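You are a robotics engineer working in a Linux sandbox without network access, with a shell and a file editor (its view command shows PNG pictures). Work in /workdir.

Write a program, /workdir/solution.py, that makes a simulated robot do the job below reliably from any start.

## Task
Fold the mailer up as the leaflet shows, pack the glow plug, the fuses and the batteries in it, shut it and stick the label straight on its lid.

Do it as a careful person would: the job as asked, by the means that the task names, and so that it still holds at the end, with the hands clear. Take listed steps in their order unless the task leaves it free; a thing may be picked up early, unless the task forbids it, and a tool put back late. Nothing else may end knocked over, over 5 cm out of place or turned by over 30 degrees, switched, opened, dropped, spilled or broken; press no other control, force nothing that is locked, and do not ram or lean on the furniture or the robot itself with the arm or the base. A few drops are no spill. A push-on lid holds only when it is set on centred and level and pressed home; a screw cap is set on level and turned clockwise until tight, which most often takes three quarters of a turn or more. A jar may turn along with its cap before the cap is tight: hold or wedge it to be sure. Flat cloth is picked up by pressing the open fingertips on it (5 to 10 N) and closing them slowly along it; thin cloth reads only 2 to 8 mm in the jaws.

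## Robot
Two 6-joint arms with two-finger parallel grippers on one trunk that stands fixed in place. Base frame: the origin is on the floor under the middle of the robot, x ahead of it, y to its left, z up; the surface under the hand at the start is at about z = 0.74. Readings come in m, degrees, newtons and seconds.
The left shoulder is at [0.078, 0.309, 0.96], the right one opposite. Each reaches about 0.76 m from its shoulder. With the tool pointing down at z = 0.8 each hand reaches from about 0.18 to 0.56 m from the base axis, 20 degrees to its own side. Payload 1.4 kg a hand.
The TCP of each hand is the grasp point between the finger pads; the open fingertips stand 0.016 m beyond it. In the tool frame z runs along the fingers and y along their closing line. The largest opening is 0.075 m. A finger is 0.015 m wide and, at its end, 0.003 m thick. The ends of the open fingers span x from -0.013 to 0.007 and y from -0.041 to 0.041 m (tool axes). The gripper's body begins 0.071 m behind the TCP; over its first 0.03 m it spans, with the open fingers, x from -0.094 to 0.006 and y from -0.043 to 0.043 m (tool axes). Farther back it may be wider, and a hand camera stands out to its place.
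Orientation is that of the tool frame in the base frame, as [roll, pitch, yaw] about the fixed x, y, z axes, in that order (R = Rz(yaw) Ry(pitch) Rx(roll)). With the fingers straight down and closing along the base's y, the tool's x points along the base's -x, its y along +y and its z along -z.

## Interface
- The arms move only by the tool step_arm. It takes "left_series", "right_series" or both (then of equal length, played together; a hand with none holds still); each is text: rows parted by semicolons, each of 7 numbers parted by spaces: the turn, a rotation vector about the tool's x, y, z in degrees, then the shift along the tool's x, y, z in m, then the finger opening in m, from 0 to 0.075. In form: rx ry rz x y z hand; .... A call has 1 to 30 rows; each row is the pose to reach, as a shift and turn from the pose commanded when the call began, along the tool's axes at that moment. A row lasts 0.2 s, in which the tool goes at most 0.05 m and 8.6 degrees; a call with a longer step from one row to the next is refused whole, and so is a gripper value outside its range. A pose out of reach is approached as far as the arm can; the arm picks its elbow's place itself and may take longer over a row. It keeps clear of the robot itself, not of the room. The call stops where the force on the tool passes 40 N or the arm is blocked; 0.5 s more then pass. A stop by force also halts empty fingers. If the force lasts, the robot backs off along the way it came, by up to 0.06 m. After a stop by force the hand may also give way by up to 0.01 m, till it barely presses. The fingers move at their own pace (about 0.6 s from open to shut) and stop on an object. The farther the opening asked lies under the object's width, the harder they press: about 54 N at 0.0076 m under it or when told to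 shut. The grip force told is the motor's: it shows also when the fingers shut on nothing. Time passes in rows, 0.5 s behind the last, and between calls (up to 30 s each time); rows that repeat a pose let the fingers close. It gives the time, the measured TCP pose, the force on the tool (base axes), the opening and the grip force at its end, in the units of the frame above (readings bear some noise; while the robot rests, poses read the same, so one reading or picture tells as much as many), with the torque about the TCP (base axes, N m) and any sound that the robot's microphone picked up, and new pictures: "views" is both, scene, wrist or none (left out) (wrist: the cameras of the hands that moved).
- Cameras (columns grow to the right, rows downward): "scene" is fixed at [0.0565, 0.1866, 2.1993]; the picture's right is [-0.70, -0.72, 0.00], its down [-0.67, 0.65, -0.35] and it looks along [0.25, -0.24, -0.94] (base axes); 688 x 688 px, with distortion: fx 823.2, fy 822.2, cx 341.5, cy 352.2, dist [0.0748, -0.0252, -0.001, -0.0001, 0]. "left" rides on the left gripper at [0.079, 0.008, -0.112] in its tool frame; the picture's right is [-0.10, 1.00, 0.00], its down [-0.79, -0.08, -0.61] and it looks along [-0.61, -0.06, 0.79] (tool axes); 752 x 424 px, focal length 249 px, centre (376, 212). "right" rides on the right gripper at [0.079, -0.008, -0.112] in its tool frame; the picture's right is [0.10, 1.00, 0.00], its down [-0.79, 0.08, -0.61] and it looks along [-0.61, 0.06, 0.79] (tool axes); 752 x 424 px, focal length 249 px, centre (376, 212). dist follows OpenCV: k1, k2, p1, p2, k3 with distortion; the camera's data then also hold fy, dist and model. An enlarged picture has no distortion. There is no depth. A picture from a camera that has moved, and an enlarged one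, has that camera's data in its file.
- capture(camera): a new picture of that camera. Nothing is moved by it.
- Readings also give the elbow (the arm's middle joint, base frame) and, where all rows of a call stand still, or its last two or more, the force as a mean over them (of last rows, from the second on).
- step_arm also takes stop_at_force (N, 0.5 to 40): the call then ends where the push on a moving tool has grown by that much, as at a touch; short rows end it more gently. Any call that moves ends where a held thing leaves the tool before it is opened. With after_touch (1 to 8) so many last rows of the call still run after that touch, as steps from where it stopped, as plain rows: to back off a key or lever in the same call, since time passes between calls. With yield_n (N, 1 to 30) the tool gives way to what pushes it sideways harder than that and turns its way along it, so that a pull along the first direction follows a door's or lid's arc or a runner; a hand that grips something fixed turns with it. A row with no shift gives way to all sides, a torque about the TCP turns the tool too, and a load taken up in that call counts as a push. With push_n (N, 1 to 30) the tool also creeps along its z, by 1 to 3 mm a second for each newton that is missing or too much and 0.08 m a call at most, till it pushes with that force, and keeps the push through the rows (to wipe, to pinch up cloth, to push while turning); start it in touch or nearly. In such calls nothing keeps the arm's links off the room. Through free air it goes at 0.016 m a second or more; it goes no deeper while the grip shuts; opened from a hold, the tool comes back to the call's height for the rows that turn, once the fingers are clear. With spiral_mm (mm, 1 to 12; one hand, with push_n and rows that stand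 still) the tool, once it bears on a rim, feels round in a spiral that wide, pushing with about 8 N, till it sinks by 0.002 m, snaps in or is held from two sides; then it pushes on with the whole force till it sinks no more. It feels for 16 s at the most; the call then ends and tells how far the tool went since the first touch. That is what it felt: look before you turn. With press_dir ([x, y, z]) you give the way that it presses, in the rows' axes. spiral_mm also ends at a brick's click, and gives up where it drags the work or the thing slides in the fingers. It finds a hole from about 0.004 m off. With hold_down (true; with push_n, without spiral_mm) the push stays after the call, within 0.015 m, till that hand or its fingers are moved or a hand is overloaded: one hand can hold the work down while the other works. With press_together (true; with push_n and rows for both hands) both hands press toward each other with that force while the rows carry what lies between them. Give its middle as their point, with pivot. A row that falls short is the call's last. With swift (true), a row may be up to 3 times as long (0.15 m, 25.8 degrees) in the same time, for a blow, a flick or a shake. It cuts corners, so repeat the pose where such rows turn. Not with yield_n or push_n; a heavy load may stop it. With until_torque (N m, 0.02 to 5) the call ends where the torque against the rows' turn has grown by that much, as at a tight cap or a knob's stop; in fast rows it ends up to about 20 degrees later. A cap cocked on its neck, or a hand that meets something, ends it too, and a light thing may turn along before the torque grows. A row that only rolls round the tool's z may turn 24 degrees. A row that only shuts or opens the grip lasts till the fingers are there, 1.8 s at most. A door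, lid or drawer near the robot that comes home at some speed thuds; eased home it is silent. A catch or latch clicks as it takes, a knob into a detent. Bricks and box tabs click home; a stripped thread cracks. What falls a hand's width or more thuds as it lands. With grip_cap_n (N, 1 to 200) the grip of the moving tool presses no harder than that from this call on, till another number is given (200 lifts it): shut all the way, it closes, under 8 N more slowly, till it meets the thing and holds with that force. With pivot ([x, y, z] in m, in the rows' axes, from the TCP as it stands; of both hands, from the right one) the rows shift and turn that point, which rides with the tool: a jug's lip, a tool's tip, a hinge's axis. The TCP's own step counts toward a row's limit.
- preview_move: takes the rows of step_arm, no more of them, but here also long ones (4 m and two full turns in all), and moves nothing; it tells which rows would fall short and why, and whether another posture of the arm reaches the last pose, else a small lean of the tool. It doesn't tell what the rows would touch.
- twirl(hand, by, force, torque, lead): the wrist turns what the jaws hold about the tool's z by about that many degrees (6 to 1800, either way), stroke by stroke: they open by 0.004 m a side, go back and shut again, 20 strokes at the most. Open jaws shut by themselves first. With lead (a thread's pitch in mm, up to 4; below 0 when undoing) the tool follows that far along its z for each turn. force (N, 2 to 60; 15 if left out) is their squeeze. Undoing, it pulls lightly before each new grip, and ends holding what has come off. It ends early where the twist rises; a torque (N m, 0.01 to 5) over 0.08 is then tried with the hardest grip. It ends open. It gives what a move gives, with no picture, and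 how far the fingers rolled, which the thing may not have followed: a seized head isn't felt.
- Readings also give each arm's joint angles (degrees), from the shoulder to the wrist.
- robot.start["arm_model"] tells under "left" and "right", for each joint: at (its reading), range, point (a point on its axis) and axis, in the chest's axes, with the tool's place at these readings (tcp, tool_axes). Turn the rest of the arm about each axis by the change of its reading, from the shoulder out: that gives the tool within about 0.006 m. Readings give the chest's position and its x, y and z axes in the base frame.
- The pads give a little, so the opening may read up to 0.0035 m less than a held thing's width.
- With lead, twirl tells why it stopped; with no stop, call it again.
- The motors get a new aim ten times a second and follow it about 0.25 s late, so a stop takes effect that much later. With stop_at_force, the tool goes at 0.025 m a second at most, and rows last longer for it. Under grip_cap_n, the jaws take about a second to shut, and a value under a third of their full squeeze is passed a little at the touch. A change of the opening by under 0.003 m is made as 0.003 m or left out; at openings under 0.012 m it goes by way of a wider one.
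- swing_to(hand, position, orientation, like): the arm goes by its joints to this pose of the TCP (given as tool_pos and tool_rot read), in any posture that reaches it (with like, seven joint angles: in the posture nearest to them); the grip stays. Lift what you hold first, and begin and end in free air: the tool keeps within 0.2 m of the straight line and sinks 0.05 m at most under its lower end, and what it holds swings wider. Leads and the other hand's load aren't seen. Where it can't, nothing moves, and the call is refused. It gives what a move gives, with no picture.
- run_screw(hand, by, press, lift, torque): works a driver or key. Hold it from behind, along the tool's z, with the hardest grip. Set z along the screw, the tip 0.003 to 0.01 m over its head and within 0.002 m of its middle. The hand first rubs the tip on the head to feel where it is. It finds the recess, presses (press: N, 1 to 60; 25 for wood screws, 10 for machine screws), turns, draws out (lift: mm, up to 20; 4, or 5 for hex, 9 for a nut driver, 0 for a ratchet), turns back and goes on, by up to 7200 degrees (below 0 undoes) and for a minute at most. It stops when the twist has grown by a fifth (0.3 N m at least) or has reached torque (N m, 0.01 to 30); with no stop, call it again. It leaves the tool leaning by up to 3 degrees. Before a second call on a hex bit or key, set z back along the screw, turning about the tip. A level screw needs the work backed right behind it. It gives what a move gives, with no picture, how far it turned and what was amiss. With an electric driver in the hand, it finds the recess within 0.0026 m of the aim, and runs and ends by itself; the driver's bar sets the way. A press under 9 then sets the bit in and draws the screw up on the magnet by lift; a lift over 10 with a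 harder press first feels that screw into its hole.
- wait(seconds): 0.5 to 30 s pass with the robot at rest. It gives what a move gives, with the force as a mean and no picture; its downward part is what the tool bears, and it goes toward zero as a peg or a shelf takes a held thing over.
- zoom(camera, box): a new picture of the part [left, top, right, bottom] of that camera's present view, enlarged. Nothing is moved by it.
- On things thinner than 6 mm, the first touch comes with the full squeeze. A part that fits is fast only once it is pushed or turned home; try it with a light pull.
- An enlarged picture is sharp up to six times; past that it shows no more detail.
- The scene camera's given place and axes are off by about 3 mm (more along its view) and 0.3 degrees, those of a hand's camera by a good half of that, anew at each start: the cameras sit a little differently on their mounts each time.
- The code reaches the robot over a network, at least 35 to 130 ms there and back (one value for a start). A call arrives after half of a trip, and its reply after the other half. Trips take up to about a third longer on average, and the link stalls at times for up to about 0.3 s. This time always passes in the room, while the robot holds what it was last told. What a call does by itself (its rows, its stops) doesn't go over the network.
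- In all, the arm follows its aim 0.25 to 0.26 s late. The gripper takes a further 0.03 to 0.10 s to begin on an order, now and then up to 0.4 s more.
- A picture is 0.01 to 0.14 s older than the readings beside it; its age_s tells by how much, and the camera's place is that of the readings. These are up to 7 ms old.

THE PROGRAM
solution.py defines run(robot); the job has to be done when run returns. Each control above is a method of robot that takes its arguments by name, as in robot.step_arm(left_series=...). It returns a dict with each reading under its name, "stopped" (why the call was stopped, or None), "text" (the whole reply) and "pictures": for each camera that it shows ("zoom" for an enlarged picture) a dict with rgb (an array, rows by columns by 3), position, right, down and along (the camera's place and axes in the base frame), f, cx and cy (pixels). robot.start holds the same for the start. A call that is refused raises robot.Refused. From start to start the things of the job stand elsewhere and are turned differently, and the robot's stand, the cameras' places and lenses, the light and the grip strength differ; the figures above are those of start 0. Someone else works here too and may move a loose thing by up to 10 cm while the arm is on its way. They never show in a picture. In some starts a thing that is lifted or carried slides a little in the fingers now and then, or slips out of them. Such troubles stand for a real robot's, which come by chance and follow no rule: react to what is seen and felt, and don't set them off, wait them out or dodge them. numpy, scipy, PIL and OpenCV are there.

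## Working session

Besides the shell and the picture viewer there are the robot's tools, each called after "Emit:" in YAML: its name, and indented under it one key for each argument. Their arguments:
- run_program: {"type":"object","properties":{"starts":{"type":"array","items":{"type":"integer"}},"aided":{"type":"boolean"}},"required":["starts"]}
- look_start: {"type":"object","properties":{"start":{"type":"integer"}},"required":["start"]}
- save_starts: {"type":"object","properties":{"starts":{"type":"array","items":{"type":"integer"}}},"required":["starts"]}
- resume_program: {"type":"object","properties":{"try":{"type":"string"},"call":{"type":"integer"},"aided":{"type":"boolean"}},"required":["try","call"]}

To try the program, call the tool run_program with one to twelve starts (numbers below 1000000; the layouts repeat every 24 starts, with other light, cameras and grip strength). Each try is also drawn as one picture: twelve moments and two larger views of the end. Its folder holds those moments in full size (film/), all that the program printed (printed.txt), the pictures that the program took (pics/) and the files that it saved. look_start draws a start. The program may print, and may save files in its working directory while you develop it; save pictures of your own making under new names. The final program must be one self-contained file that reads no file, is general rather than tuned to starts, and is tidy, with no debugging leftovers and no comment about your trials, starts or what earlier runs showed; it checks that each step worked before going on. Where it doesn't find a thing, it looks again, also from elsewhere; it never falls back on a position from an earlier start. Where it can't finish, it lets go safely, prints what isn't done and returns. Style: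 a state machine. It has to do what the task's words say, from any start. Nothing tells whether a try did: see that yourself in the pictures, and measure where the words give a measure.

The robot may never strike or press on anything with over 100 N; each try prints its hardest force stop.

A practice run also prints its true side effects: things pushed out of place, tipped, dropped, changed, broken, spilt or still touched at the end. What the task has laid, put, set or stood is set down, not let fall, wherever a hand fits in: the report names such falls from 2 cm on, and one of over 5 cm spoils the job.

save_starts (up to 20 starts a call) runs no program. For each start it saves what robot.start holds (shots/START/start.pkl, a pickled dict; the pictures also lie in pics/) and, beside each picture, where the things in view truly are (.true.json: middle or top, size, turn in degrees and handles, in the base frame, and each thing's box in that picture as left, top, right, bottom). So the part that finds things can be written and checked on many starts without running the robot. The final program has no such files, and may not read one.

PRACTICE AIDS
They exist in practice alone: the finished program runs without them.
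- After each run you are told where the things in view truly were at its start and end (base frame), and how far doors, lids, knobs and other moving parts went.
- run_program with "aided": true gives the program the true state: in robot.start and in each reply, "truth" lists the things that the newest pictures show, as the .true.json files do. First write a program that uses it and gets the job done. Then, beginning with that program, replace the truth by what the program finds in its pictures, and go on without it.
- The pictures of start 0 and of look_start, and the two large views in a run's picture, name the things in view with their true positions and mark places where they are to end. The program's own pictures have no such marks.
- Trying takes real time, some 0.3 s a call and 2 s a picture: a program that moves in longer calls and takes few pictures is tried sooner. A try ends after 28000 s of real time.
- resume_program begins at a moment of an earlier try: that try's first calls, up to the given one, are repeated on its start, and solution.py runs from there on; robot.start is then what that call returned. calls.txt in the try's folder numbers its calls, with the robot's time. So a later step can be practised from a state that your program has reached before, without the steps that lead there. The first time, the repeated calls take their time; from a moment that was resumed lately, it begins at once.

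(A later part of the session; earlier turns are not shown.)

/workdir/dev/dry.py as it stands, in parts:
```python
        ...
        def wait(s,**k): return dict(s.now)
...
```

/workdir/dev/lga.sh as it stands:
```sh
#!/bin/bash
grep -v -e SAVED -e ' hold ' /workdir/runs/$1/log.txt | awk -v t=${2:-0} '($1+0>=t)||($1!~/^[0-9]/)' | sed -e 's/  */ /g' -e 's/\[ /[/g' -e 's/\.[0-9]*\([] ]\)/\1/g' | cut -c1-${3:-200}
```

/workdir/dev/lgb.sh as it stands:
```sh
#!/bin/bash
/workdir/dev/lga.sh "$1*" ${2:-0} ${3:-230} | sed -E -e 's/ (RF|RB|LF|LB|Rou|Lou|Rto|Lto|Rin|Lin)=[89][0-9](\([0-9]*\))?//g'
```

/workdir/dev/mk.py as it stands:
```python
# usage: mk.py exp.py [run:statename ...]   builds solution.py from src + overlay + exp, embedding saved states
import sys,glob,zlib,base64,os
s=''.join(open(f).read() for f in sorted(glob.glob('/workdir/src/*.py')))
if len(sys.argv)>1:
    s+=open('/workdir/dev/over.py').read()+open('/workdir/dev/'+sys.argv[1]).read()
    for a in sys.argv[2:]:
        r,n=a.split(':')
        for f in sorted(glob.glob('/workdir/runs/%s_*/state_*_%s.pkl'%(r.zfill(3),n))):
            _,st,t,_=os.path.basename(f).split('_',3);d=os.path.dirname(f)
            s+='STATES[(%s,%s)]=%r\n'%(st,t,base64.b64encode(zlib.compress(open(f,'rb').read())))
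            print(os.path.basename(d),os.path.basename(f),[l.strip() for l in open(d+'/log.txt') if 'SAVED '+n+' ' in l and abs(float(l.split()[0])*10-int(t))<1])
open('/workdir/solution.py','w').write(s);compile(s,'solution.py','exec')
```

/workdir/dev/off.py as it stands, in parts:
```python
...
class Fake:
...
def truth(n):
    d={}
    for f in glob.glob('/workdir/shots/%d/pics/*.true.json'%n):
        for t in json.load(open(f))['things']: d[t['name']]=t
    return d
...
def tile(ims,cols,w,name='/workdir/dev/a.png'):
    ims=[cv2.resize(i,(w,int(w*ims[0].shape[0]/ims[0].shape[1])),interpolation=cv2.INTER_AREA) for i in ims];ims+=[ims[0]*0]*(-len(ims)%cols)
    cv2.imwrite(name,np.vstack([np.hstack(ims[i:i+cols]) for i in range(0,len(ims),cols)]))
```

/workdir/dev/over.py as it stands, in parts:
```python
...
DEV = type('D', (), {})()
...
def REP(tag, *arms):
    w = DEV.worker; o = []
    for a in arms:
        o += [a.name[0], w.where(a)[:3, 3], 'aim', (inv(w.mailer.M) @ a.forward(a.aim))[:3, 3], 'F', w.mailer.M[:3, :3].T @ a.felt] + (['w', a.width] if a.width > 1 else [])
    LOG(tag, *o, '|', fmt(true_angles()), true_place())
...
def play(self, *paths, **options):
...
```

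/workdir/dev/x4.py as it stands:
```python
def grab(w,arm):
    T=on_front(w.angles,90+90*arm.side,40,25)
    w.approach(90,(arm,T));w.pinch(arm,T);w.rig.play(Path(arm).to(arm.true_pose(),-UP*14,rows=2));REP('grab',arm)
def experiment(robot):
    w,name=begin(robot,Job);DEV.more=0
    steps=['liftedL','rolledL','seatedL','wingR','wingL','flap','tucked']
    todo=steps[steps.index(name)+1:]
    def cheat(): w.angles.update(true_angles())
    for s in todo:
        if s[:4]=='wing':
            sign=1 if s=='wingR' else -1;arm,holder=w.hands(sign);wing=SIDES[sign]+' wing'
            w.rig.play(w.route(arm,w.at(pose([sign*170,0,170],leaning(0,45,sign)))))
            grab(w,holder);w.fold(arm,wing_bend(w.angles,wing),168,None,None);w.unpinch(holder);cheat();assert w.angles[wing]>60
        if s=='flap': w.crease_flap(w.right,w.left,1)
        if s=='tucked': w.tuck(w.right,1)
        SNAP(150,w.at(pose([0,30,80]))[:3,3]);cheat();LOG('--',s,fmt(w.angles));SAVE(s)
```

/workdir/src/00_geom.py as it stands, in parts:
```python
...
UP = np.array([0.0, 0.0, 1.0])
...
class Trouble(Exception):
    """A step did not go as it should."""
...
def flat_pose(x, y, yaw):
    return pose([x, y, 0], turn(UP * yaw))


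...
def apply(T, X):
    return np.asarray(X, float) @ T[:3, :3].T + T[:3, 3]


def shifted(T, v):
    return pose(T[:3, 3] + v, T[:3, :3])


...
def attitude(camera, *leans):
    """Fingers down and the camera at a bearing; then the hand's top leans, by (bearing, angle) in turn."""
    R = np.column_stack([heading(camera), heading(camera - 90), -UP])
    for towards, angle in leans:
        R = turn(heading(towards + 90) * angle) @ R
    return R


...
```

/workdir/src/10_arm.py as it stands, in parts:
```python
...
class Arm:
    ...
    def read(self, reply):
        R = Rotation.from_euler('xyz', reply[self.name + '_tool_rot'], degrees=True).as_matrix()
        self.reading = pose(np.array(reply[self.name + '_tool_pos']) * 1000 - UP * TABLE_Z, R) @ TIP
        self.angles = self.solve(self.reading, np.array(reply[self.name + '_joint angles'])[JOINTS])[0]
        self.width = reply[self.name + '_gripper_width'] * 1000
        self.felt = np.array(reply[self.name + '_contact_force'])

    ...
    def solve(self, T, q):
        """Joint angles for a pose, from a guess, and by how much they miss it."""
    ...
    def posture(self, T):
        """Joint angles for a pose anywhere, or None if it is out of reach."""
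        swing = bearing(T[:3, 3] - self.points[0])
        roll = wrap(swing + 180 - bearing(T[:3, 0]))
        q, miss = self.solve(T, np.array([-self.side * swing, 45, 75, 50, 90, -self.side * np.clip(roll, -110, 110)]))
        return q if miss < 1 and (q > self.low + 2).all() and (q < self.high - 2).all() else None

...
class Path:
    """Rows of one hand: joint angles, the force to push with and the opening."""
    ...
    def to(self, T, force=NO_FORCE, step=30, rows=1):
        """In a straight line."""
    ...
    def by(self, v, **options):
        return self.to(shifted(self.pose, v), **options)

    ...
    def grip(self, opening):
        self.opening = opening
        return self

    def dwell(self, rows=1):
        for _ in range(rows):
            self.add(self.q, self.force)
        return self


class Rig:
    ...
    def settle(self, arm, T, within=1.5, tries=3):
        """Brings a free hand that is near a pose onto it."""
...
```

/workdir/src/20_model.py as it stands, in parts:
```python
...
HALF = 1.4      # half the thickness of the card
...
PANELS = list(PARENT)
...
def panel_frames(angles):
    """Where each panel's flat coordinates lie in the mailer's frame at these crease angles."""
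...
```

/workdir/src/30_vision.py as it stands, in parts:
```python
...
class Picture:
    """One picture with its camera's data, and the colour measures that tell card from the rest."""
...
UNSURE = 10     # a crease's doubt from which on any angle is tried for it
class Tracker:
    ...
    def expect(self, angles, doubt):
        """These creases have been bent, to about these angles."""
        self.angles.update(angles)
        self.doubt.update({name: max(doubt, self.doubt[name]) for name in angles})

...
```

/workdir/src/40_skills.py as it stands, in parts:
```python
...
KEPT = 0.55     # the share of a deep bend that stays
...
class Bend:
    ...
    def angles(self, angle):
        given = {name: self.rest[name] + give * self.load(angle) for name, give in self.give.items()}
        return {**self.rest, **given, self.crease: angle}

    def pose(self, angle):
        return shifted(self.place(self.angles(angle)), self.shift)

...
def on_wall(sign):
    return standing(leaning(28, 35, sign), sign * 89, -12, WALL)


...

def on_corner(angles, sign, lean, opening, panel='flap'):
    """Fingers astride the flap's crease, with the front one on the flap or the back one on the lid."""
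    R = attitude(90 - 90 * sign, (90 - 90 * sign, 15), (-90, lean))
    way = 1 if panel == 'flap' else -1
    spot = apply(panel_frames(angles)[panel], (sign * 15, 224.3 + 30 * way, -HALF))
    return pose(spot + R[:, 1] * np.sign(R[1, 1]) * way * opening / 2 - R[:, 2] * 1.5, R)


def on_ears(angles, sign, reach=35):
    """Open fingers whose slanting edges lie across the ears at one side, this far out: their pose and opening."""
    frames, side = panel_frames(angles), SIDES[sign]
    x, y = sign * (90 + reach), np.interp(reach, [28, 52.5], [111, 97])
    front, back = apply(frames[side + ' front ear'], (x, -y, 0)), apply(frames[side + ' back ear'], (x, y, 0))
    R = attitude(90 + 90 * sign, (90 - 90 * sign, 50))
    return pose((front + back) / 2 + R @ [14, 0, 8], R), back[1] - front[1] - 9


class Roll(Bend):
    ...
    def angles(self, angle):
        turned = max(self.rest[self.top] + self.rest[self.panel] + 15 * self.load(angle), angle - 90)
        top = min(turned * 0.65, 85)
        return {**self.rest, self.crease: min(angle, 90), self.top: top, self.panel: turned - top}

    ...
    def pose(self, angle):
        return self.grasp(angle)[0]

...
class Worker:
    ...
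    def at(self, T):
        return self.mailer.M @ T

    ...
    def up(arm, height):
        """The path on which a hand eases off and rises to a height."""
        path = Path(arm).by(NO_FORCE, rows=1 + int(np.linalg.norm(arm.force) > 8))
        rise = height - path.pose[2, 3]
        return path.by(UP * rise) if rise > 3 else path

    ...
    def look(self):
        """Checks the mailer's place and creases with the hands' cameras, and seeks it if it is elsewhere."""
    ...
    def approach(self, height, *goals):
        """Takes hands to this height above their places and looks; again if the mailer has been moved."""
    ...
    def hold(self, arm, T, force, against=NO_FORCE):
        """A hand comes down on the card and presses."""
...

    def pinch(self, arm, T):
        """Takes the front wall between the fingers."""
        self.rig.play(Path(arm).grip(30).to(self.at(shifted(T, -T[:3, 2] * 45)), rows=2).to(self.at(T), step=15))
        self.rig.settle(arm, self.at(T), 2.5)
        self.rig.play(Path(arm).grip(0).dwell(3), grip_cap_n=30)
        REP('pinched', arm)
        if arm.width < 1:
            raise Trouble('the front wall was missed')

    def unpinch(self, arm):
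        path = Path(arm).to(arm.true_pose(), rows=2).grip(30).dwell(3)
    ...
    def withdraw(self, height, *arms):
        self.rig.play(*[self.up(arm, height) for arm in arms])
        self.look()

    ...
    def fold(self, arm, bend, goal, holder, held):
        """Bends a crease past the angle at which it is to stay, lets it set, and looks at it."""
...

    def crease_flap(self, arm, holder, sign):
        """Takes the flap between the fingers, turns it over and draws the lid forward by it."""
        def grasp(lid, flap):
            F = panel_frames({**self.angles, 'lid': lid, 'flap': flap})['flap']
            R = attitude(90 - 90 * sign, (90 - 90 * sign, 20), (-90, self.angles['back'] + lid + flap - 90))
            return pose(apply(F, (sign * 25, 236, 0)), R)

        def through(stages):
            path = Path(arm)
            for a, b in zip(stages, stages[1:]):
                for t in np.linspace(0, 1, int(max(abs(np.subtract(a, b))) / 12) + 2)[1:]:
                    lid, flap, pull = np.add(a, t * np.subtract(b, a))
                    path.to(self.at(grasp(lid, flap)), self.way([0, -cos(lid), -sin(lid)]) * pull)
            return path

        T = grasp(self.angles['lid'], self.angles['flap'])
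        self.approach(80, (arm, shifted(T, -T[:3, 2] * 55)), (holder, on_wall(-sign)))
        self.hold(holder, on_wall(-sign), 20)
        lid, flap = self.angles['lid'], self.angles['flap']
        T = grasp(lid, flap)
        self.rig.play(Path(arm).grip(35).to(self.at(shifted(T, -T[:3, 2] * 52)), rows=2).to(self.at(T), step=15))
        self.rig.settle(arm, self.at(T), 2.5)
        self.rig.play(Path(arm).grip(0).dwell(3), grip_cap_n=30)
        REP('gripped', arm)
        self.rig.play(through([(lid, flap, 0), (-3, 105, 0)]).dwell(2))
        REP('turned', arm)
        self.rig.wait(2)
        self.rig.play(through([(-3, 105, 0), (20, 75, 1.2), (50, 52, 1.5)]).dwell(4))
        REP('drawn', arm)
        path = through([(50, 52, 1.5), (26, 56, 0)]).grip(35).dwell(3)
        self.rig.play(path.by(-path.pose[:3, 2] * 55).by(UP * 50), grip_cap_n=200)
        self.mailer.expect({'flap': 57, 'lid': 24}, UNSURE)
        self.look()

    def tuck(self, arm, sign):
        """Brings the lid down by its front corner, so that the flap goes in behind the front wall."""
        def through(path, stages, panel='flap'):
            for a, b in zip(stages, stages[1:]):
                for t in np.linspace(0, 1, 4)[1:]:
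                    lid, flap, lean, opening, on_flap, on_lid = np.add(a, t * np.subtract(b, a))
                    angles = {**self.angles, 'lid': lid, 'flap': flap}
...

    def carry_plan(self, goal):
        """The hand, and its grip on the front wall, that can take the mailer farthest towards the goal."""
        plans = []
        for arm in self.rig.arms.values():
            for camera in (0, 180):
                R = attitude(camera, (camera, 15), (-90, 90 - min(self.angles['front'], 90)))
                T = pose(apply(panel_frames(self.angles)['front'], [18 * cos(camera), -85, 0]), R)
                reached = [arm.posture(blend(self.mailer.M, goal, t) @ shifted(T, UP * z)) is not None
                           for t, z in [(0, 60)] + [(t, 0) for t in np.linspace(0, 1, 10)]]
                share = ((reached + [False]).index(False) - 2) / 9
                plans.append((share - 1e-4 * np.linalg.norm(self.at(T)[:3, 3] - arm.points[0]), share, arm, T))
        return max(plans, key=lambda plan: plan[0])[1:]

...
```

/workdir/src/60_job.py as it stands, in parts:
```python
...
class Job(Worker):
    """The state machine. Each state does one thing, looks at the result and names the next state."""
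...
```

```bash
cd /workdir && cat dev/off.py && cat > dev/t16.py <<'E'
exec(open('/workdir/dev/off.py').read())
w=Job(Fake(20)) if 'Fake' in globals() else None
arm=w.right;sign=1
print(arm.low,arm.high)
A={n:0. for n in PANELS[1:]};A.update(back=90,front=90)
for x0 in (380,420):
  M=flat_pose(x0,0,-90)
  for cam in (0,180):
    for lean in (20,40,55,70,90):
        out=[];q=None
        for flap in range(10,171,20):
            F=panel_frames({**A,'flap':flap})['flap']
            R=attitude(cam,(0,lean),(-90,flap))
            T=M@pose(apply(F,(55,245,0)),R)
            if q is None:
                q=arm.posture(T)
                if q is None: out.append('--');continue
            q,miss=arm.solve(T,q)
            out.append('%d:%s'%(flap,'ok' if miss<1 else 'x%d'%np.argmin(np.minimum(q-arm.low,arm.high-q))))
        print(x0,cam,lean,' '.join(out))
E
python3 dev/t16.py
```

```text
import glob,json,pickle,time,sys
for f in sorted(glob.glob('/workdir/src/*.py')): exec(compile(open(f).read(),f,'exec'))
np.set_printoptions(precision=1,suppress=True,linewidth=200)
class Fake:
    def __init__(s,n): s.start=pickle.load(open('/workdir/shots/%d/start.pkl'%n,'rb'))
def truth(n):
    d={}
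    for f in glob.glob('/workdir/shots/%d/pics/*.true.json'%n):
        for t in json.load(open(f))['things']: d[t['name']]=t
    return d
import io
class Un(pickle.Unpickler):
    def persistent_load(s,p): return globals().get(p[1],Worker) if p[0]=='c' else None
def obs(f):
    k,L,live=Un(open(f,'rb')).load();P=[]
    for d,png in L:
        C=d['pose'];P.append(Picture(dict(rgb=cv2.imdecode(png,1),f=d['focal'][0],fy=d['focal'][1],cx=d['centre'][0]+.5,cy=d['centre'][1]+.5,dist=d['distortion'],position=(C[:3,3]+UP*TABLE_Z)/1000,right=C[:3,0],down=C[:3,1],along=C[:3,2]),d['camera']))
    return k,P,live
_o=open('/workdir/dev/over.py').read()
for _a,_b in (('def drawfit','Tracker.observe = observe'),('def hull','def REP'),('def short','def true_angles')): exec(_o[_o.index(_a):_o.index(_b)])
def tile(ims,cols,w,name='/workdir/dev/a.png'):
    ims=[cv2.resize(i,(w,int(w*ims[0].shape[0]/ims[0].shape[1])),interpolation=cv2.INTER_AREA) for i in ims];ims+=[ims[0]*0]*(-len(ims)%cols)
    cv2.imwrite(name,np.vstack([np.hstack(ims[i:i+cols]) for i in range(0,len(ims),cols)]))
[-148.  -88.    2.  -88.    2. -118.] [173. 118. 175.  88. 178. 118.]
380 0 20 10:ok 30:ok 50:ok 70:ok 90:x3 110:x2 130:x3 150:x3 170:x3
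380 0 40 10:ok 30:ok 50:ok 70:ok 90:x3 110:x2 130:x3 150:x1 170:x3
380 0 55 10:ok 30:ok 50:ok 70:ok 90:x3 110:x2 130:x0 150:x0 170:x0
380 0 70 10:ok 30:ok 50:ok 70:ok 90:x3 110:x3 130:x2 150:x3 170:x3
380 0 90 10:ok 30:ok 50:ok 70:ok 90:x3 110:x3 130:x3 150:x3 170:x3
380 180 20 10:ok 30:ok 50:ok 70:ok 90:x3 110:x2 130:x1 150:x0 170:x0
380 180 40 10:ok 30:ok 50:ok 70:ok 90:x3 110:x2 130:x2 150:x0 170:x0
380 180 55 10:ok 30:ok 50:ok 70:ok 90:x3 110:x3 130:x3 150:x2 170:x2
380 180 70 10:ok 30:ok 50:ok 70:ok 90:x3 110:x3 130:x3 150:x3 170:x3
380 180 90 -- -- -- 70:ok 90:ok 110:ok 130:ok 150:ok 170:ok
420 0 20 10:ok 30:ok 50:ok 70:ok 90:x3 110:x3 130:x3 150:x3 170:x3
420 0 40 10:ok 30:ok 50:ok 70:ok 90:x3 110:x2 130:x1 150:x1 170:x1
420 0 55 10:ok 30:ok 50:ok 70:ok 90:x3 110:x3 130:x2 150:x1 170:x1
420 0 70 10:ok 30:ok 50:ok 70:ok 90:x3 110:x3 130:x3 150:x2 170:x3
420 0 90 10:ok 30:ok 50:ok 70:ok 90:ok 110:x3 130:x3 150:x3 170:x3
420 180 20 10:ok 30:ok 50:ok 70:ok 90:x3 110:x2 130:x0 150:x0 170:x0
420 180 40 10:ok 30:ok 50:ok 70:ok 90:x3 110:x3 130:x2 150:x2 170:x0
420 180 55 10:ok 30:ok 50:ok 70:ok 90:x3 110:x3 130:x3 150:x3 170:x3
420 180 70 10:ok 30:ok 50:ok 70:ok 90:ok 110:x3 130:x3 150:x3 170:x3
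420 180 90 -- -- -- 70:ok 90:ok 110:ok 130:ok 150:ok 170:ok
```

```bash
cd /workdir && python3 - <<'E'
s=open('src/40_skills.py').read()
a=s.index("def on_corner(");b=s.index("def on_ears(")
s=s[:a]+'''def on_corner(angles, sign, lean, opening, panel):
    """Fingers astride the flap's crease, with the front one on the flap or the back one on the lid."""
    R = attitude(90 - 90 * sign, (90 - 90 * sign, 18), (-90, lean))
    way = 1 if panel == 'flap' else -1
    spot = apply(panel_frames(angles)[panel], (sign * 15, 224.3 + 30 * way, -HALF))
    return pose(spot + R[:, 1] * np.sign(R[1, 1]) * way * opening / 2 - R[:, 2] * 2, R)


def on_flap(angles, sign):
    """Fingers that take the flap by its faces."""
    R = attitude(90 - 90 * sign, (90 - 90 * sign, 20), (-90, angles['back'] + angles['lid'] + angles['flap'] - 90))
    return pose(apply(panel_frames(angles)['flap'], (sign * 25, 236, 0)), R)


def between(stages, step=12):
    """Rows of numbers that lead from each stage to the next, without the first."""
    stages = np.array(stages, float)
    return [a + t * (b - a) for a, b in zip(stages, stages[1:])
            for t in np.linspace(0, 1, int(abs(b - a).max() / step) + 2)[1:]]


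'''+s[b:]
a=s.index("    def crease_flap(");b=s.index("    def carry_plan(")
s=s[:a]+'''    def crease_flap(self, arm, holder, sign):
        """Takes the flap between the fingers and turns it over as far as the wrist allows."""
        def grasp(lid, flap):
            return self.at(on_flap({**self.angles, 'lid': lid, 'flap': flap}, sign))

        def through(*stages):
            path = Path(arm)
            for lid, flap in between(stages):
                path.to(grasp(lid, flap))
            return path

        T = on_flap(self.angles, sign)
        self.approach(80, (arm, shifted(T, -T[:3, 2] * 55)), (holder, on_wall(-sign)))
        self.hold(holder, on_wall(-sign), 20)
        start = self.angles['lid'], self.angles['flap']
        self.pinch(arm, on_flap(self.angles, sign), 52)
        far = next(flap for flap in range(104, 60, -2) if arm.solve(grasp(-14, flap + 4), arm.aim)[1] < 1)
        self.rig.play(through(start, (-14, far)).dwell(2))
        REP('turned %d' % far, arm)
        self.rig.wait(2)
        self.rig.play(through((-14, far), (0, KEPT * far)))
        self.unpinch(arm)
        self.mailer.expect({'flap': KEPT * far, 'lid': 0}, UNSURE)
        self.withdraw(90, holder)

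    def astride(self, arm, sign, panel, *stages):
        """The path through stages of lid angle, flap angle, the hand's lean, its opening and its downward push."""
        path = Path(arm)
        for lid, flap, lean, opening, push in between(stages):
            T = on_corner({**self.angles, 'lid': lid, 'flap': flap}, sign, lean, opening, panel)
            path.grip(opening).to(self.at(T), -UP * push)
        return path

    def land(self, arm, sign, panel, lean, opening):
        """Sets open fingers down astride the flap's crease, and returns that stage."""
        self.approach(0, (arm, shifted(on_corner(self.angles, sign, lean, opening, panel), UP * 30)))
        T = self.at(on_corner(self.angles, sign, lean, opening, panel))
        self.rig.play(Path(arm).grip(opening).to(shifted(T, UP * 15), rows=3))
        self.rig.settle(arm, shifted(T, UP * 15), 2)
        self.rig.play(Path(arm).to(T, -UP, rows=2))
        REP('landed', arm)
        return self.angles['lid'], self.angles['flap'], lean, opening, 1

    def double_flap(self, arm, sign):
        """Folds the flap flat against the lid, and draws the lid forward by that fold."""
        landed = self.land(arm, sign, 'flap', 10, 46)
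        DEV.trace = (2, 2); DEV.cam = arm.name
        self.rig.play(self.astride(arm, sign, 'flap', landed, (5, landed[1] + 15, 10, 46, 5), (8, 95, 10, 46, 5), (8, 125, 8, 34, 5),
                                   (8, 150, 8, 20, 4), (8, 175, 8, 0, 2)).dwell(2), grip_cap_n=30)
        REP('doubled', arm)
        self.rig.wait(2)
        DEV.trace = (2, 2); DEV.cam = 0
        self.rig.play(self.astride(arm, sign, 'flap', (8, 175, 8, 0, 2), (20, 175, 20, 0, 4), (62, 175, 58, 0, 2)).dwell(3))
        path = self.astride(arm, sign, 'flap', (62, 175, 58, 0, 2), (32, 175, 30, 0, 0), (32, 140, 20, 30, 0), (32, 100, 10, 46, 0))
        self.rig.play(path.by(UP * 30), grip_cap_n=200)
        self.mailer.expect({'flap': 98, 'lid': 30}, UNSURE)
        self.look()

    def tuck(self, arm, sign):
        """Brings the lid down by its front corner, so that the flap goes in behind the front wall."""
        landed = self.land(arm, sign, 'lid', max(0, self.angles['lid'] - 35), 42)
        lid = max(landed[0] + 10, 45)
        DEV.trace = (2, 2); DEV.cam = arm.name
        self.rig.play(self.astride(arm, sign, 'lid', landed, (lid - 4, 100, lid - 38, 42, 2.5), (lid, 125, lid - 28, 29, 2.5), (72, 125, 42, 29, 2.5),
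                                   (76, 100, 18, 36, 3), (80, 95, 15, 56, 4), (91, 90, 15, 56, 14)).dwell(3))
        self.rig.play(self.up(arm, 140))
        self.mailer.expect({'lid': 88, 'flap': 90}, UNSURE)
        self.look()

'''+s[b:]
s=s.replace('''    def pinch(self, arm, T):
        """Takes the front wall between the fingers."""
        self.rig.play(Path(arm).grip(30).to(self.at(shifted(T, -T[:3, 2] * 45)), rows=2)''','''    def pinch(self, arm, T, depth=45):
        """Takes a panel between the fingers."""
        self.rig.play(Path(arm).grip(30).to(self.at(shifted(T, -T[:3, 2] * depth)), rows=2)''').replace("""            raise Trouble('the front wall was missed')

    def unpinch""","""            raise Trouble('the fingers missed the card')

    def unpinch""")
open('src/40_skills.py','w').write(s)
s=open('dev/x4.py').read()
s=s.replace("'flap','tucked'","'flap','doubled','tucked'").replace("        if s=='tucked'","        if s=='doubled': w.double_flap(w.right,1)\n        if s=='tucked'")
open('dev/x4.py','w').write(s)
E
python3 dev/mk.py x4.py 42:wingL; cat dev/dry.py
```

```text
042_start44 state_44_4586_wingL.pkl ['458.6 == SAVED wingL call 300']
# runs solution.py against a kinematic stand-in (no physics; looks are skipped)
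import sys,os,pickle,glob,json,numpy as np
from scipy.spatial.transform import Rotation
for n in map(int,sys.argv[1:]):
    d='/tmp/dry/start%d'%n;os.makedirs(d,exist_ok=True);os.chdir(d)
    G={};exec(compile(open('/workdir/solution.py').read(),'solution.py','exec'),G)
    class Robot:
        def __init__(s):
            s.start=pickle.load(open('/workdir/shots/%d/start.pkl'%(n%24),'rb'));s.now={k:v for k,v in s.start.items() if k.startswith(('left_','right_','t'))and k!='text'};s.now['stopped']=None
        def step_arm(s,**k):
            for h in('left','right'):
                if h+'_series' in k: rows=len(k[h+'_series'].split(';'))
            s.now['t']+=.2*rows+.6;return dict(s.now)
        def capture(s,camera): return dict(s.now,pictures=s.start['pictures'])
        def swing_to(s,**k): s.now['t']+=2;return dict(s.now)
        def zoom(s,**k): return dict(s.now)
        def wait(s,**k): return dict(s.now)
    G['DEV'].pics=False;G['DEV'].log=sys.stdout;G['DEV'].dry=True
    take=G['Rig'].take
    def take2(self,r):
        for a in self.arms.values(): a.angles=a.aim-a.offset+G['GEAR_GIVE']*a.torques(a.aim,a.force);a.reading=a.forward(a.angles);a.width=max(a.opening,0)
        return r
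    def sw(self,a,T): a.aim=a.posture(T)+a.offset;a.command=T;take2(self,None)
    G['Rig'].swing_to=sw;G['Rig'].take=take2;G['Worker'].look=lambda *a,**k:None;G['REP']=lambda *a:G['LOG'](a[0])
    G['Arm'].width=3;t2=take2
    def take3(self,r):
        t2(self,r)
        for a in self.arms.values(): a.width=max(a.width,3)
        return r
    G['Rig'].take=take3;G['SAVE']=lambda n:None;G['run'](Robot())
```

Emit:
resume_program:
  try: "042_start44"
  call: 300
  aided: true

```text
start 44: the program ran to its end; ended at 525 s after 54 calls; force stops 0; side effects: none; picture: runs/044_start44/film.png
truly, at the start (base frame, m): mailer middle [0.43, 0.029, 0.741], turned 169.0 degrees; glow plug middle [0.342, 0.237, 0.749], turned 74.0 degrees; mailer inside top [0.43, 0.025, 0.743], turned 169.0 degrees; fuses middle [0.62, 0.158, 0.748], turned -116.0 degrees; batteries middle [0.474, 0.239, 0.748], turned -46.0 degrees; label middle [0.425, -0.518, 0.815], turned -54.0 degrees; mailer right lid wing middle [0.297, -0.119, 0.741], turned to 0.0 degrees (shut 90.0, open 0.0); mailer right back ear middle [0.302, -0.032, 0.741], turned to 0.0 degrees (shut 90.0, open 0.0); mailer lid middle [0.398, -0.138, 0.741], turned to -0.0 degrees (shut 90.0, open 0.0); mailer back wall middle [0.414, -0.056, 0.741], turned to -0.0 degrees (shut 90.0, open 0.0); mailer tuck flap middle [0.383, -0.217, 0.741], turned to -0.0 degrees (shut 90.0, open 0.0); mailer right front ear middle [0.333, 0.133, 0.741], turned to -0.0 degrees (shut 90.0, open 0.0); mailer right outer wall middle [0.31, 0.052, 0.741], turned to -0.0 degrees (shut 90.0, open 0.0); mailer right wall top middle [0.278, 0.058, 0.741], turned to -0.0 degrees (shut 90.0, open 0.0); mailer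 right inner wall middle [0.247, 0.064, 0.741], turned to -0.0 degrees (shut 90.0, open 0.0); mailer left lid wing middle [0.5, -0.158, 0.741], turned to 0.0 degrees (shut 90.0, open 0.0)
truly, at the end (base frame, m): mailer middle [0.482, -0.002, 0.741], turned -89.0 degrees; glow plug middle [0.342, 0.237, 0.749], turned 74.0 degrees; mailer inside top [0.486, -0.002, 0.743], turned -89.0 degrees; fuses middle [0.621, 0.165, 0.748], turned -124.0 degrees; batteries middle [0.473, 0.24, 0.748], turned -48.0 degrees; label middle [0.425, -0.518, 0.815], turned -54.0 degrees; mailer tuck flap middle [0.465, -0.002, 0.898], turned to 65.4 degrees (shut 90.0, open 0.0); mailer left lid wing middle [0.493, 0.078, 0.841], turned to 96.0 degrees (shut 90.0, open 0.0); mailer left wall top middle [0.48, 0.089, 0.799], turned to 93.4 degrees (shut 90.0, open 0.0); mailer left front ear middle [0.448, 0.088, 0.769], turned to 89.5 degrees (shut 90.0, open 0.0); mailer left outer wall middle [0.48, 0.092, 0.771], turned to 89.5 degrees (shut 90.0, open 0.0); mailer left inner wall middle [0.48, 0.085, 0.771], turned to 85.9 degrees (shut 90.0, open 0.0); mailer lid middle [0.514, -0.001, 0.849], turned to 24.6 degrees (shut 90.0, open 0.0); mailer front wall middle [0.426, -0.003, 0.77], turned to 89.7 degrees (shut 90.0, open 0.0); mailer right lid wing middle [0.497, -0.08, 0.841], turned to 98.6 degrees (shut 90.0, open 0.0); mailer right wall top middle [0.484, -0.092, 0.799], turned to 92.6 degrees (shut 90.0, open 0.0)
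truly, parts that move: mailer right lid wing turns from 90 (shut) to 0 (open) degrees: 0 at the start, 0 to 98.8 on the way, 98.6 at the end; mailer right back ear turns from 90 (shut) to 0 (open) degrees: 0 at the start, 0 to 89.5 on the way, 89.5 at the end; mailer lid turns from 90 (shut) to 0 (open) degrees: -0 at the start, -9.3 to 58 on the way, 24.6 at the end; mailer back wall turns from 90 (shut) to 0 (open) degrees: -0 at the start, -0 to 90.8 on the way, 90.8 at the end; mailer tuck flap turns from 90 (shut) to 0 (open) degrees: -0 at the start, -0 to 116.5 on the way, 65.4 at the end; mailer right front ear turns from 90 (shut) to 0 (open) degrees: -0 at the start, -0 to -0 on the way, -0 at the end; mailer right outer wall turns from 90 (shut) to 0 (open) degrees: -0 at the start, -0 to 89.5 on the way, 89.5 at the end; mailer right wall top turns from 90 (shut) to 0 (open) degrees: -0 at the start, -0 to 92.8 on the way, 92.6 at the end
, line 1011, in look
    raise Trouble('the mailer is not to be seen')
<run_path>.Trouble: the mailer is not to be seen
```

```bash
cd /workdir && dev/lgb.sh 044 | sed -E 's/ (fr|ba|Rwi|Lwi)=[89][0-9]//g'
```

```text
458 resumed (44, 4586) wingL
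461 see48 lr ok 501/23 d1,3,0(99)
463 hold0 l [-90 -18 62] aim [-89 -12 65] F [-4 -2 15] | fl=13 @429,3,-93 t0
464 hold1 l [-89 -17 62] aim [-89 -12 65] F [-2 -2 19] | fl=13 @429,3,-93 t0
467 !card -1 row 0 r:flap 3
469 pinched r [24 60 177] aim [25 60 180] F [1 -0 1] w 2 | fl=12 @429,3,-93 t0
469 !card 2 row 0 r:flap 18
474 turned 104 r [26 77 169] aim [25 77 165] F [4 -3 3] w 2 | li=-9 fl=101 @429,3,-93 t0
482 see49 lr ok 563/43 d2,0,1 fl=55(55)(99)
482 -- flap fl=55
489 see50 lr ok 506/30 d-0,-1,1
494 landed r [17 54 194] aim [15 55 193] F [-3 4 1] w 46 | fl=61 @430,3,-92 t0
494 !card -1 row 10 r:flap 16
495 r2 r [16 33 173] aim [15 42 183] F [-2 3 3] w 46 | li=8 fl=86 @430,3,-92 t0
495 true [17 29 170] [-0 0 0] 142 13 li=8 fl=86
496 r4 r [16 30 166] aim [15 37 174] F [-2 4 5 ] w 46 | li=10 fl=94 @430,3,-92 t0
496 true [18 30 165] [-1 1 -0] 168 11 li=10 fl=94
498 r6 r [17 29 160] aim [15 35 163] F [-1 0 5] w 42 | li=10 fl=101 @430,3,-92 t0
498 true [17 28 161] [-1 0 0] 173 11 li=10 fl=101
499 r8 r [17 29 151] aim [15 36 153] F [3 -5 2] w 34 | li=10 fl=116 @430,3,-92 t0
499 true [16 28 149 ] [-1 -0 -0] 182 19 li=10 fl=116
500 r10 r [17 28 150] aim [15 38 146] F [-1 -1 11] w 28 | li=13 fl=116 @435,2,-92 t0
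500 true [17 21 150] [0 -0 -1] 119 37 li=13 fl=116
502 r12 r [17 28 149] aim [15 40 142] F [-2 -1 12] w 27 | li=14 fl=116 @435,2,-92 t0
502 true [15 21 144] [-0 1 -0] 129 45 li=14 fl=116
503 r14 r [17 29 149] aim [15 42 140 ] F [3 -8 4] w 26 | li=15 fl=116 @437,3,-92 t0
503 true [17 20 148] [-0 0 0] 147 17 li=15 fl=116
504 r16 r [16 30 149] aim [15 42 140 ] F [1 -5 6] w 26 | li=15 fl=116 @438,3,-92 t0
504 true [16 21 149] [-0 0 0] 152 13 li=15 fl=116
504 doubled r [16 30 149] aim [15 42 140 ] F [1 -5 6] w 26 | li=15 fl=116 @438,3,-92 t0
507 !card -1 row 0 r:flap 13
509 STOPPED stopped in row 2 (right hand): the held thing left the tool; the commanded pose is now the measured one
511 STOPPED stopped in row 1 (right hand): the held thing left the tool; the commanded pose is now the measured one
511 r2 r [15 14 133] aim [15 26 135] F [-1 1 3] | li=48 fl=71 @469,5,-90 t0
512 r4 r [24 -4 110 ] aim [15 13 128] F [-3 2 1] | li=58 fl=71 @472,-3,-89 t0
513 r6 r [25 -14 99 ] aim [15 1 119] F [-2 1 0] | li=56 fl=73 @476,-2,-89 t0
514 r8 r [24 -21 87] aim [15 -8 108] F [-0 0 1] | li=32 fl=74 @478,-1,-89 t0
515 r10 r [26 -29 69] aim [15 -16 95] F [0 0 1] | fl=69 @478,-1,-89 t0
516 r12 r [21 -22 80 ] aim [15 -16 95] F [-0 0 1] | li=28 fl=69 @478,-1,-89 t0
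517 r13 r [21 -23 80 ] aim [15 -16 95] F [-0 0 1] | li=28 fl=69 @478,-1,-89 t0
517 !card -1 row 8 r:flap 14
521 see51 lr FAIL 120/149 d0,0,0 li=27(25) fl=72(65)
521 see52 lr FAIL 114/155 d0,0,0 li=60(25) fl=97(65)
521 see53 lr FAIL 123/254 d0,0,0 li=23(25) fl=95(65)
521 see54 lr FAIL 60/153 d0,0,0 li=51(25) fl=3(65)
521 TRACE [('run', 1522), ('experiment', 1538), ('double_flap', 1230), ('look', 1011)] <run_path>.Trouble: the mailer is not to be seen
```

```bash
cd /workdir && python3 - <<'E'
s=open('src/40_skills.py').read()
a=s.index("    def land(");b=s.index("    def carry_plan(")
s=s[:a]+'''    def tuck(self, arm, sign):
        """Pinches the corner of lid and flap, and brings it down so that the flap goes in behind the front wall."""
        self.approach(0, (arm, shifted(on_corner(self.angles, sign, 10, 46, 'flap'), UP * 30)))
        lid, flap = self.angles['lid'], self.angles['flap']
        T = self.at(on_corner(self.angles, sign, 10, 46, 'flap'))
        self.rig.play(Path(arm).grip(46).to(shifted(T, UP * 15), rows=3))
        self.rig.settle(arm, shifted(T, UP * 15), 2)
        self.rig.play(Path(arm).to(T, -UP, rows=2))
        REP('landed', arm)
        DEV.trace = (4, 2); DEV.cam = arm.name
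        self.rig.play(self.astride(arm, sign, 'flap', (lid, flap, 10, 46, 1), (max(lid, 5), flap + 15, 10, 46, 5), (max(lid, 8), 95, 8, 46, 5),
                                   (max(lid, 14), 118, 3, 44, 5), (max(lid, 24), 120, 0, 36, 5), (max(lid, 30), 132, 5, 26, 3), (45, 132, 20, 26, 2.5),
                                   (72, 130, 45, 26, 2)), grip_cap_n=15)
        DEV.trace = (2, 2); DEV.cam = arm.name
        self.rig.play(self.astride(arm, sign, 'lid', (72, 130, 45, 26, 2), (76, 100, 18, 36, 3), (80, 95, 15, 56, 4), (91, 90, 15, 56, 14)).dwell(3), grip_cap_n=200)
        self.rig.play(self.up(arm, 140))
        self.mailer.expect({'lid': 88, 'flap': 90}, UNSURE)
        self.look()

'''+s[b:]
open('src/40_skills.py','w').write(s)
s=open('dev/x4.py').read()
s=s.replace("'flap','doubled','tucked'","'flap','tucked'").replace("        if s=='doubled': w.double_flap(w.right,1)\n","")
open('dev/x4.py','w').write(s)
E
python3 dev/mk.py x4.py 44:flap
```

```text
044_start44 state_44_4826_flap.pkl ['482.6 == SAVED flap call 316']
```

Emit:
resume_program:
  try: "044_start44"
  call: 316
  aided: true

```text
start 44: the program ran to its end; ended at 519 s after 41 calls; force stops 0; side effects: none; picture: runs/045_start44/film.png
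truly, at the start (base frame, m): mailer middle [0.43, 0.029, 0.741], turned 169.0 degrees; glow plug middle [0.342, 0.237, 0.749], turned 74.0 degrees; mailer inside top [0.43, 0.025, 0.743], turned 169.0 degrees; fuses middle [0.62, 0.158, 0.748], turned -116.0 degrees; batteries middle [0.474, 0.239, 0.748], turned -46.0 degrees; label middle [0.425, -0.518, 0.815], turned -54.0 degrees; mailer right lid wing middle [0.297, -0.119, 0.741], turned to 0.0 degrees (shut 90.0, open 0.0); mailer right back ear middle [0.302, -0.032, 0.741], turned to 0.0 degrees (shut 90.0, open 0.0); mailer lid middle [0.398, -0.138, 0.741], turned to -0.0 degrees (shut 90.0, open 0.0); mailer back wall middle [0.414, -0.056, 0.741], turned to -0.0 degrees (shut 90.0, open 0.0); mailer tuck flap middle [0.383, -0.217, 0.741], turned to -0.0 degrees (shut 90.0, open 0.0); mailer right front ear middle [0.333, 0.133, 0.741], turned to -0.0 degrees (shut 90.0, open 0.0); mailer right outer wall middle [0.31, 0.052, 0.741], turned to -0.0 degrees (shut 90.0, open 0.0); mailer right wall top middle [0.278, 0.058, 0.741], turned to -0.0 degrees (shut 90.0, open 0.0); mailer right inner wall middle [0.247, 0.064, 0.741], turned to -0.0 degrees (shut 90.0, open 0.0); mailer left lid wing middle [0.5, -0.158, 0.741], turned to 0.0 degrees (shut 90.0, open 0.0)
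truly, at the end (base frame, m): mailer middle [0.429, -0.004, 0.741], turned -94.0 degrees; glow plug middle [0.342, 0.237, 0.749], turned 74.0 degrees; fuses middle [0.621, 0.165, 0.748], turned -124.0 degrees; batteries middle [0.473, 0.24, 0.748], turned -48.0 degrees; label middle [0.425, -0.518, 0.815], turned -54.0 degrees; mailer left wall top middle [0.435, 0.086, 0.799], turned to 93.5 degrees (shut 90.0, open 0.0); mailer left lid wing middle [0.435, 0.075, 0.776], turned to 96.0 degrees (shut 90.0, open 0.0); mailer left outer wall middle [0.435, 0.089, 0.771], turned to 89.5 degrees (shut 90.0, open 0.0); mailer left inner wall middle [0.434, 0.082, 0.771], turned to 85.8 degrees (shut 90.0, open 0.0); mailer left front ear middle [0.403, 0.088, 0.769], turned to 89.5 degrees (shut 90.0, open 0.0); mailer lid middle [0.43, -0.004, 0.797], turned to 91.5 degrees (shut 90.0, open 0.0); mailer front wall middle [0.372, -0.001, 0.77], turned to 89.3 degrees (shut 90.0, open 0.0); mailer tuck flap middle [0.375, -0.001, 0.769], turned to 88.0 degrees (shut 90.0, open 0.0); mailer right wall top middle [0.423, -0.094, 0.799], turned to 92.7 degrees (shut 90.0, open 0.0); mailer back wall middle [0.485, -0.008, 0.771], turned to 90.9 degrees (shut 90.0, open 0.0); mailer right lid wing middle [0.425, -0.083, 0.776], turned to 98.6 degrees (shut 90.0, open 0.0)
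truly, parts that move: mailer right lid wing turns from 90 (shut) to 0 (open) degrees: 0 at the start, 0 to 98.8 on the way, 98.6 at the end; mailer right back ear turns from 90 (shut) to 0 (open) degrees: 0 at the start, 0 to 0 on the way, 0 at the end; mailer lid turns from 90 (shut) to 0 (open) degrees: -0 at the start, -9.3 to 91.5 on the way, 91.5 at the end; mailer back wall turns from 90 (shut) to 0 (open) degrees: -0 at the start, -0 to 90.9 on the way, 90.9 at the end; mailer tuck flap turns from 90 (shut) to 0 (open) degrees: -0 at the start, -0 to 116.4 on the way, 88 at the end; mailer right front ear turns from 90 (shut) to 0 (open) degrees: -0 at the start, -0 to 89.5 on the way, 89.5 at the end; mailer right outer wall turns from 90 (shut) to 0 (open) degrees: -0 at the start, -0 to 89.5 on the way, 89.5 at the end; mailer right wall top turns from 90 (shut) to 0 (open) degrees: -0 at the start, -0 to 92.8 on the way, 92.7 at the end
```

```bash
cd /workdir && dev/lgb.sh 045 | sed -E 's/ (fr|ba|Rwi|Lwi)=[89][0-9]//g' | sed -E 's/^([0-9]+ true \[[^]]*\]).*/\1/'
```

```text
486 resumed (44, 4826) flap
489 see50 lr ok 500/19 d1,-0,1
493 landed r [18 52 193] aim [15 54 193] F [-3 4 3] w 46 | fl=64 @430,3,-92 t0
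493 !card -1 row 8 r:flap 20
495 r4 r [16 26 160] aim [15 36 173] F [-1 2 5] w 46 | li=12 fl=99 @430,3,-92 t0
495 true [16 25 156]
496 r6 r [18 26 154] aim [15 31 158] F [2 -4 2] w 46 | li=13 fl=105 @430,3,-92 t0
496 true [16 25 151]
497 r8 r [16 8 140] aim [15 11 138] F [-0 1 7] w 37 | li=21 fl=111 @430,3,-92 t0
497 true [16 9 137]
499 r10 r [17 -2 131] aim [15 4 129] F [-2 2 4] w 29 | li=32 fl=116 @429,3,-92 t0
499 true [17 -1 131]
500 r12 r [17 -11 121] aim [15 -4 122] F [-1 0 4 ] w 27 | li=41 fl=116 @431,3,-93 t0
500 true [19 -10 123]
501 r14 r [17 -19 111] aim [15 -11 113] F [-2 1 2] w 27 | li=49 fl=116 @431,3,-93 t0
501 true [18 -19 113]
503 r16 r [17 -27 97] aim [15 -19 102] F [-3 1 3] w 27 | li=59 fl=116 @431,3,-93 t0
503 true [18 -27 101]
504 r18 r [18 -32 84] aim [15 -25 89] F [0 -0 3] w 26 | li=68 fl=116 @432,3,-92 t0
504 true [20 -35 90]
505 r20 r [19 -36 68] aim [15 -29 75] F [0 1 1] w 26 | li=78 fl=113 @433,2,-92 t0
505 true [19 -39 73]
506 r2 r [17 -29 74] aim [15 -31 76] F [-0 0 -0] w 29 | li=76 fl=100 @440,3,-93 t0
506 true [18 -42 77]
508 r4 r [16 -32 74 ] aim [15 -34 76] F [2 -1 1] w 32 | li=77 fl=99 @439,2,-93 t0
508 true [17 -43 78]
509 r6 r [16 -35 73] aim [15 -37 76] F [2 -2 1] w 35 | li=78 fl=99 @438,2,-93 t0
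509 true [17 -41 77]
511 r8 r [16 -48 65] aim [15 -48 69] F [2 -1 1] w 55 | li=82 fl=97 @434,0,-93 t0
511 true [17 -51 70 ]
512 r10 r [21 -52 51] aim [15 -50 54] F [1 -3 19] w 55 | li=92 fl=88 @429,-4,-94 t0
512 true [26 -52 54]
513 r12 r [21 -52 51] aim [15 -50 54] F [0 -2 19] w 55 | li=92 fl=88 @429,-4,-94 t0
513 true [26 -53 54]
515 see51 lr ok 467/14 d0,-3,-1 fl=86(88)
515 -- tucked li=92 fl=88
```

```bash
cd /workdir && ls runs/045*/pics | tail -4; python3 - <<'E'
from PIL import Image
import glob
f=sorted(glob.glob('/workdir/runs/045*/pics/*.png'))[-3:]
ims=[Image.open(x).convert('RGB') for x in f];ims=[i.resize((int(i.size[0]*330/i.size[1]),330)) for i in ims]
o=Image.new('RGB',(sum(i.size[0] for i in ims),330));x=0
for i in ims:o.paste(i,(x,0));x+=i.size[0]
o.save('/workdir/dev/a.png')
E
```

```text
410_right.json
410_right.png
411_zoom.json
411_zoom.png
```

View /workdir/dev/a.png

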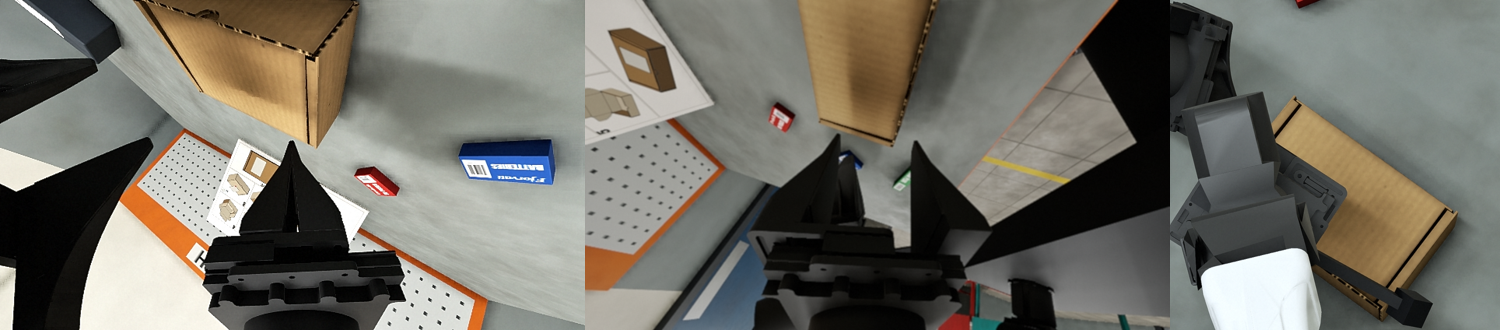

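```bash
cd /workdir && cat > dev/t17.py <<'E'
exec(open('/workdir/dev/off.py').read())
for n in range(24):
    t=truth(n);f=lambda k:('%4.0f,%4.0f,%4.0f'%(t[k]['centre'][0]*1000,t[k]['centre'][1]*1000,t[k]['yaw'])) if k in t else '      --      '
    print('%2d'%n,*[k[:2]+' '+f(k) for k in('mailer','glow plug','fuses','batteries','label')],sep=' | ')
t=truth(20);print(t['label']);print(t['glow plug']);print([k for k in t if 'mailer' not in k])
ims=[]
for n in (20,0,3,7,11,16):
    P=Picture(Fake(n).start['pictures']['scene'],'scene');ims.append(P.rgb[...,::-1].copy())
tile(ims,3,520)
E
python3 dev/t17.py
```

```text
 0 | ma  489,-136,-125 | gl  439, 194, -45 | fu  422,  79, 117 | ba  548, 236, -57 | la  449,-469, -60
 1 | ma  558, 131,  53 | gl  566, 414, 141 | fu  433, 421,  69 | ba  298, 352,  57 | la  406,-225,-120
 2 | ma  394, -58, 161 | gl  403, 253,  15 | fu  613, 180, -26 | ba  492,  97, 112 | la  308,-466, -89
 3 | ma  463, 122, -92 | gl  383, 494,-162 | fu  605, 341, -20 | ba  557, 425,  69 | la  534,-277,-101
 4 | ma  427,  33, -82 | gl  591, 281, -61 | fu  608, 382,-158 | ba  464, 356, -18 | la  554,-310,-119
 5 | ma  384, -30, -87 | gl  316, 297, -17 | fu  569, 198, -48 | ba  426, 321, -30 | la  497,-377, -55
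 6 | ma  420, 133, -82 | gl  540, 469,  23 | fu  516, 375,-113 | ba  414, 400, -17 | la  397,-261,-102
 7 | ma  540,  47,  91 | gl  742, 394,  34 | fu  532, 533,-133 | ba  464, 328, -53 | la  489,-276,-121
 8 | ma  489,  70, -57 | gl  306, 317, 172 | fu  286, 387, 160 | ba  538, 416, 125 | la  512,-274, -52
 9 | ma  466,  59,-142 | gl  559, 439,  87 | fu  540, 306,-128 | ba  387, 372,  42 | la  485,-282, -83
10 | ma  536,  57, 133 | gl  309, 243, 146 | fu  671, 287,  74 | ba  519, 287,  74 | la  327,-368, -99
11 | ma  456, 106,-151 | gl  379, 293,  85 | fu  295, 378, 121 | ba  543, 336, 151 | la  394,-347,-105
12 | ma  432, -73,-100 | gl  395, 226, -69 | fu  611,  74,   6 | ba  515, 366, -48 | la  461,-472, -72
13 | ma  321,  12,-100 | gl  255, 336, 150 | fu  617, 264,  48 | ba  501, 196, 174 | la  493,-258, -57
14 | ma  407,  62, -63 | gl  413, 531,  69 | fu  699, 240,-116 | ba  471, 377, -11 | la  607,-183, -66
15 | ma  526,  40,  74 | gl  348, 369,-117 | fu  438, 427, 154 | ba  582, 396,  38 | la  454,-271, -93
16 | ma  468, 114,  32 | gl  573, 411, -18 | fu  434, 454,   2 | ba  527, 520,  24 | la  459,-262, -77
17 | ma  440, 100,  34 | gl  410, 392,-175 | fu  553, 447,-180 | ba  413, 481,   6 | la  590,-283, -59
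18 | ma  488,  48,  88 | gl  277, 226,-159 | fu  302, 390, -84 | ba  366, 423, -70 | la  478,-397,-104
19 | ma  417,  -1,-123 | gl  359, 457,-142 | fu  342, 332,  22 | ba  631, 270, 143 | la  596,-271,-122
20 | ma  430,  29, 169 | gl  342, 237,  74 | fu  620, 158,-116 | ba  474, 239, -46 | la  425,-518, -54
21 | ma  479, 113,  30 | gl  571, 367, -19 | fu  349, 496,  96 | ba  561, 467,-168 | la  654,-166,-102
22 | ma  377, -14, -98 | gl  358, 307,  74 | fu  653, 159,  16 | ba  530, 198,  45 | la  433,-455, -56
23 | ma  461, -16, -80 | gl  603, 339,  98 | fu  688, 200,-101 | ba  609, 213,-153 | la  613,-315, -99
{'name': 'label', 'centre': [0.425, -0.518, 0.815], 'size': [0.062, 0.084, 0.0], 'yaw': -54.0, 'tilt': 0, 'foot_top_z': [0.814, 0.816]}
{'name': 'glow plug', 'centre': [0.342, 0.237, 0.749], 'size': [0.1, 0.022, 0.019], 'yaw': 74.0, 'tilt': 0, 'foot_top_z': [0.74, 0.759], 'box': [332, 58, 418, 93]}
['glow plug', 'fuses', 'batteries', 'label']
```

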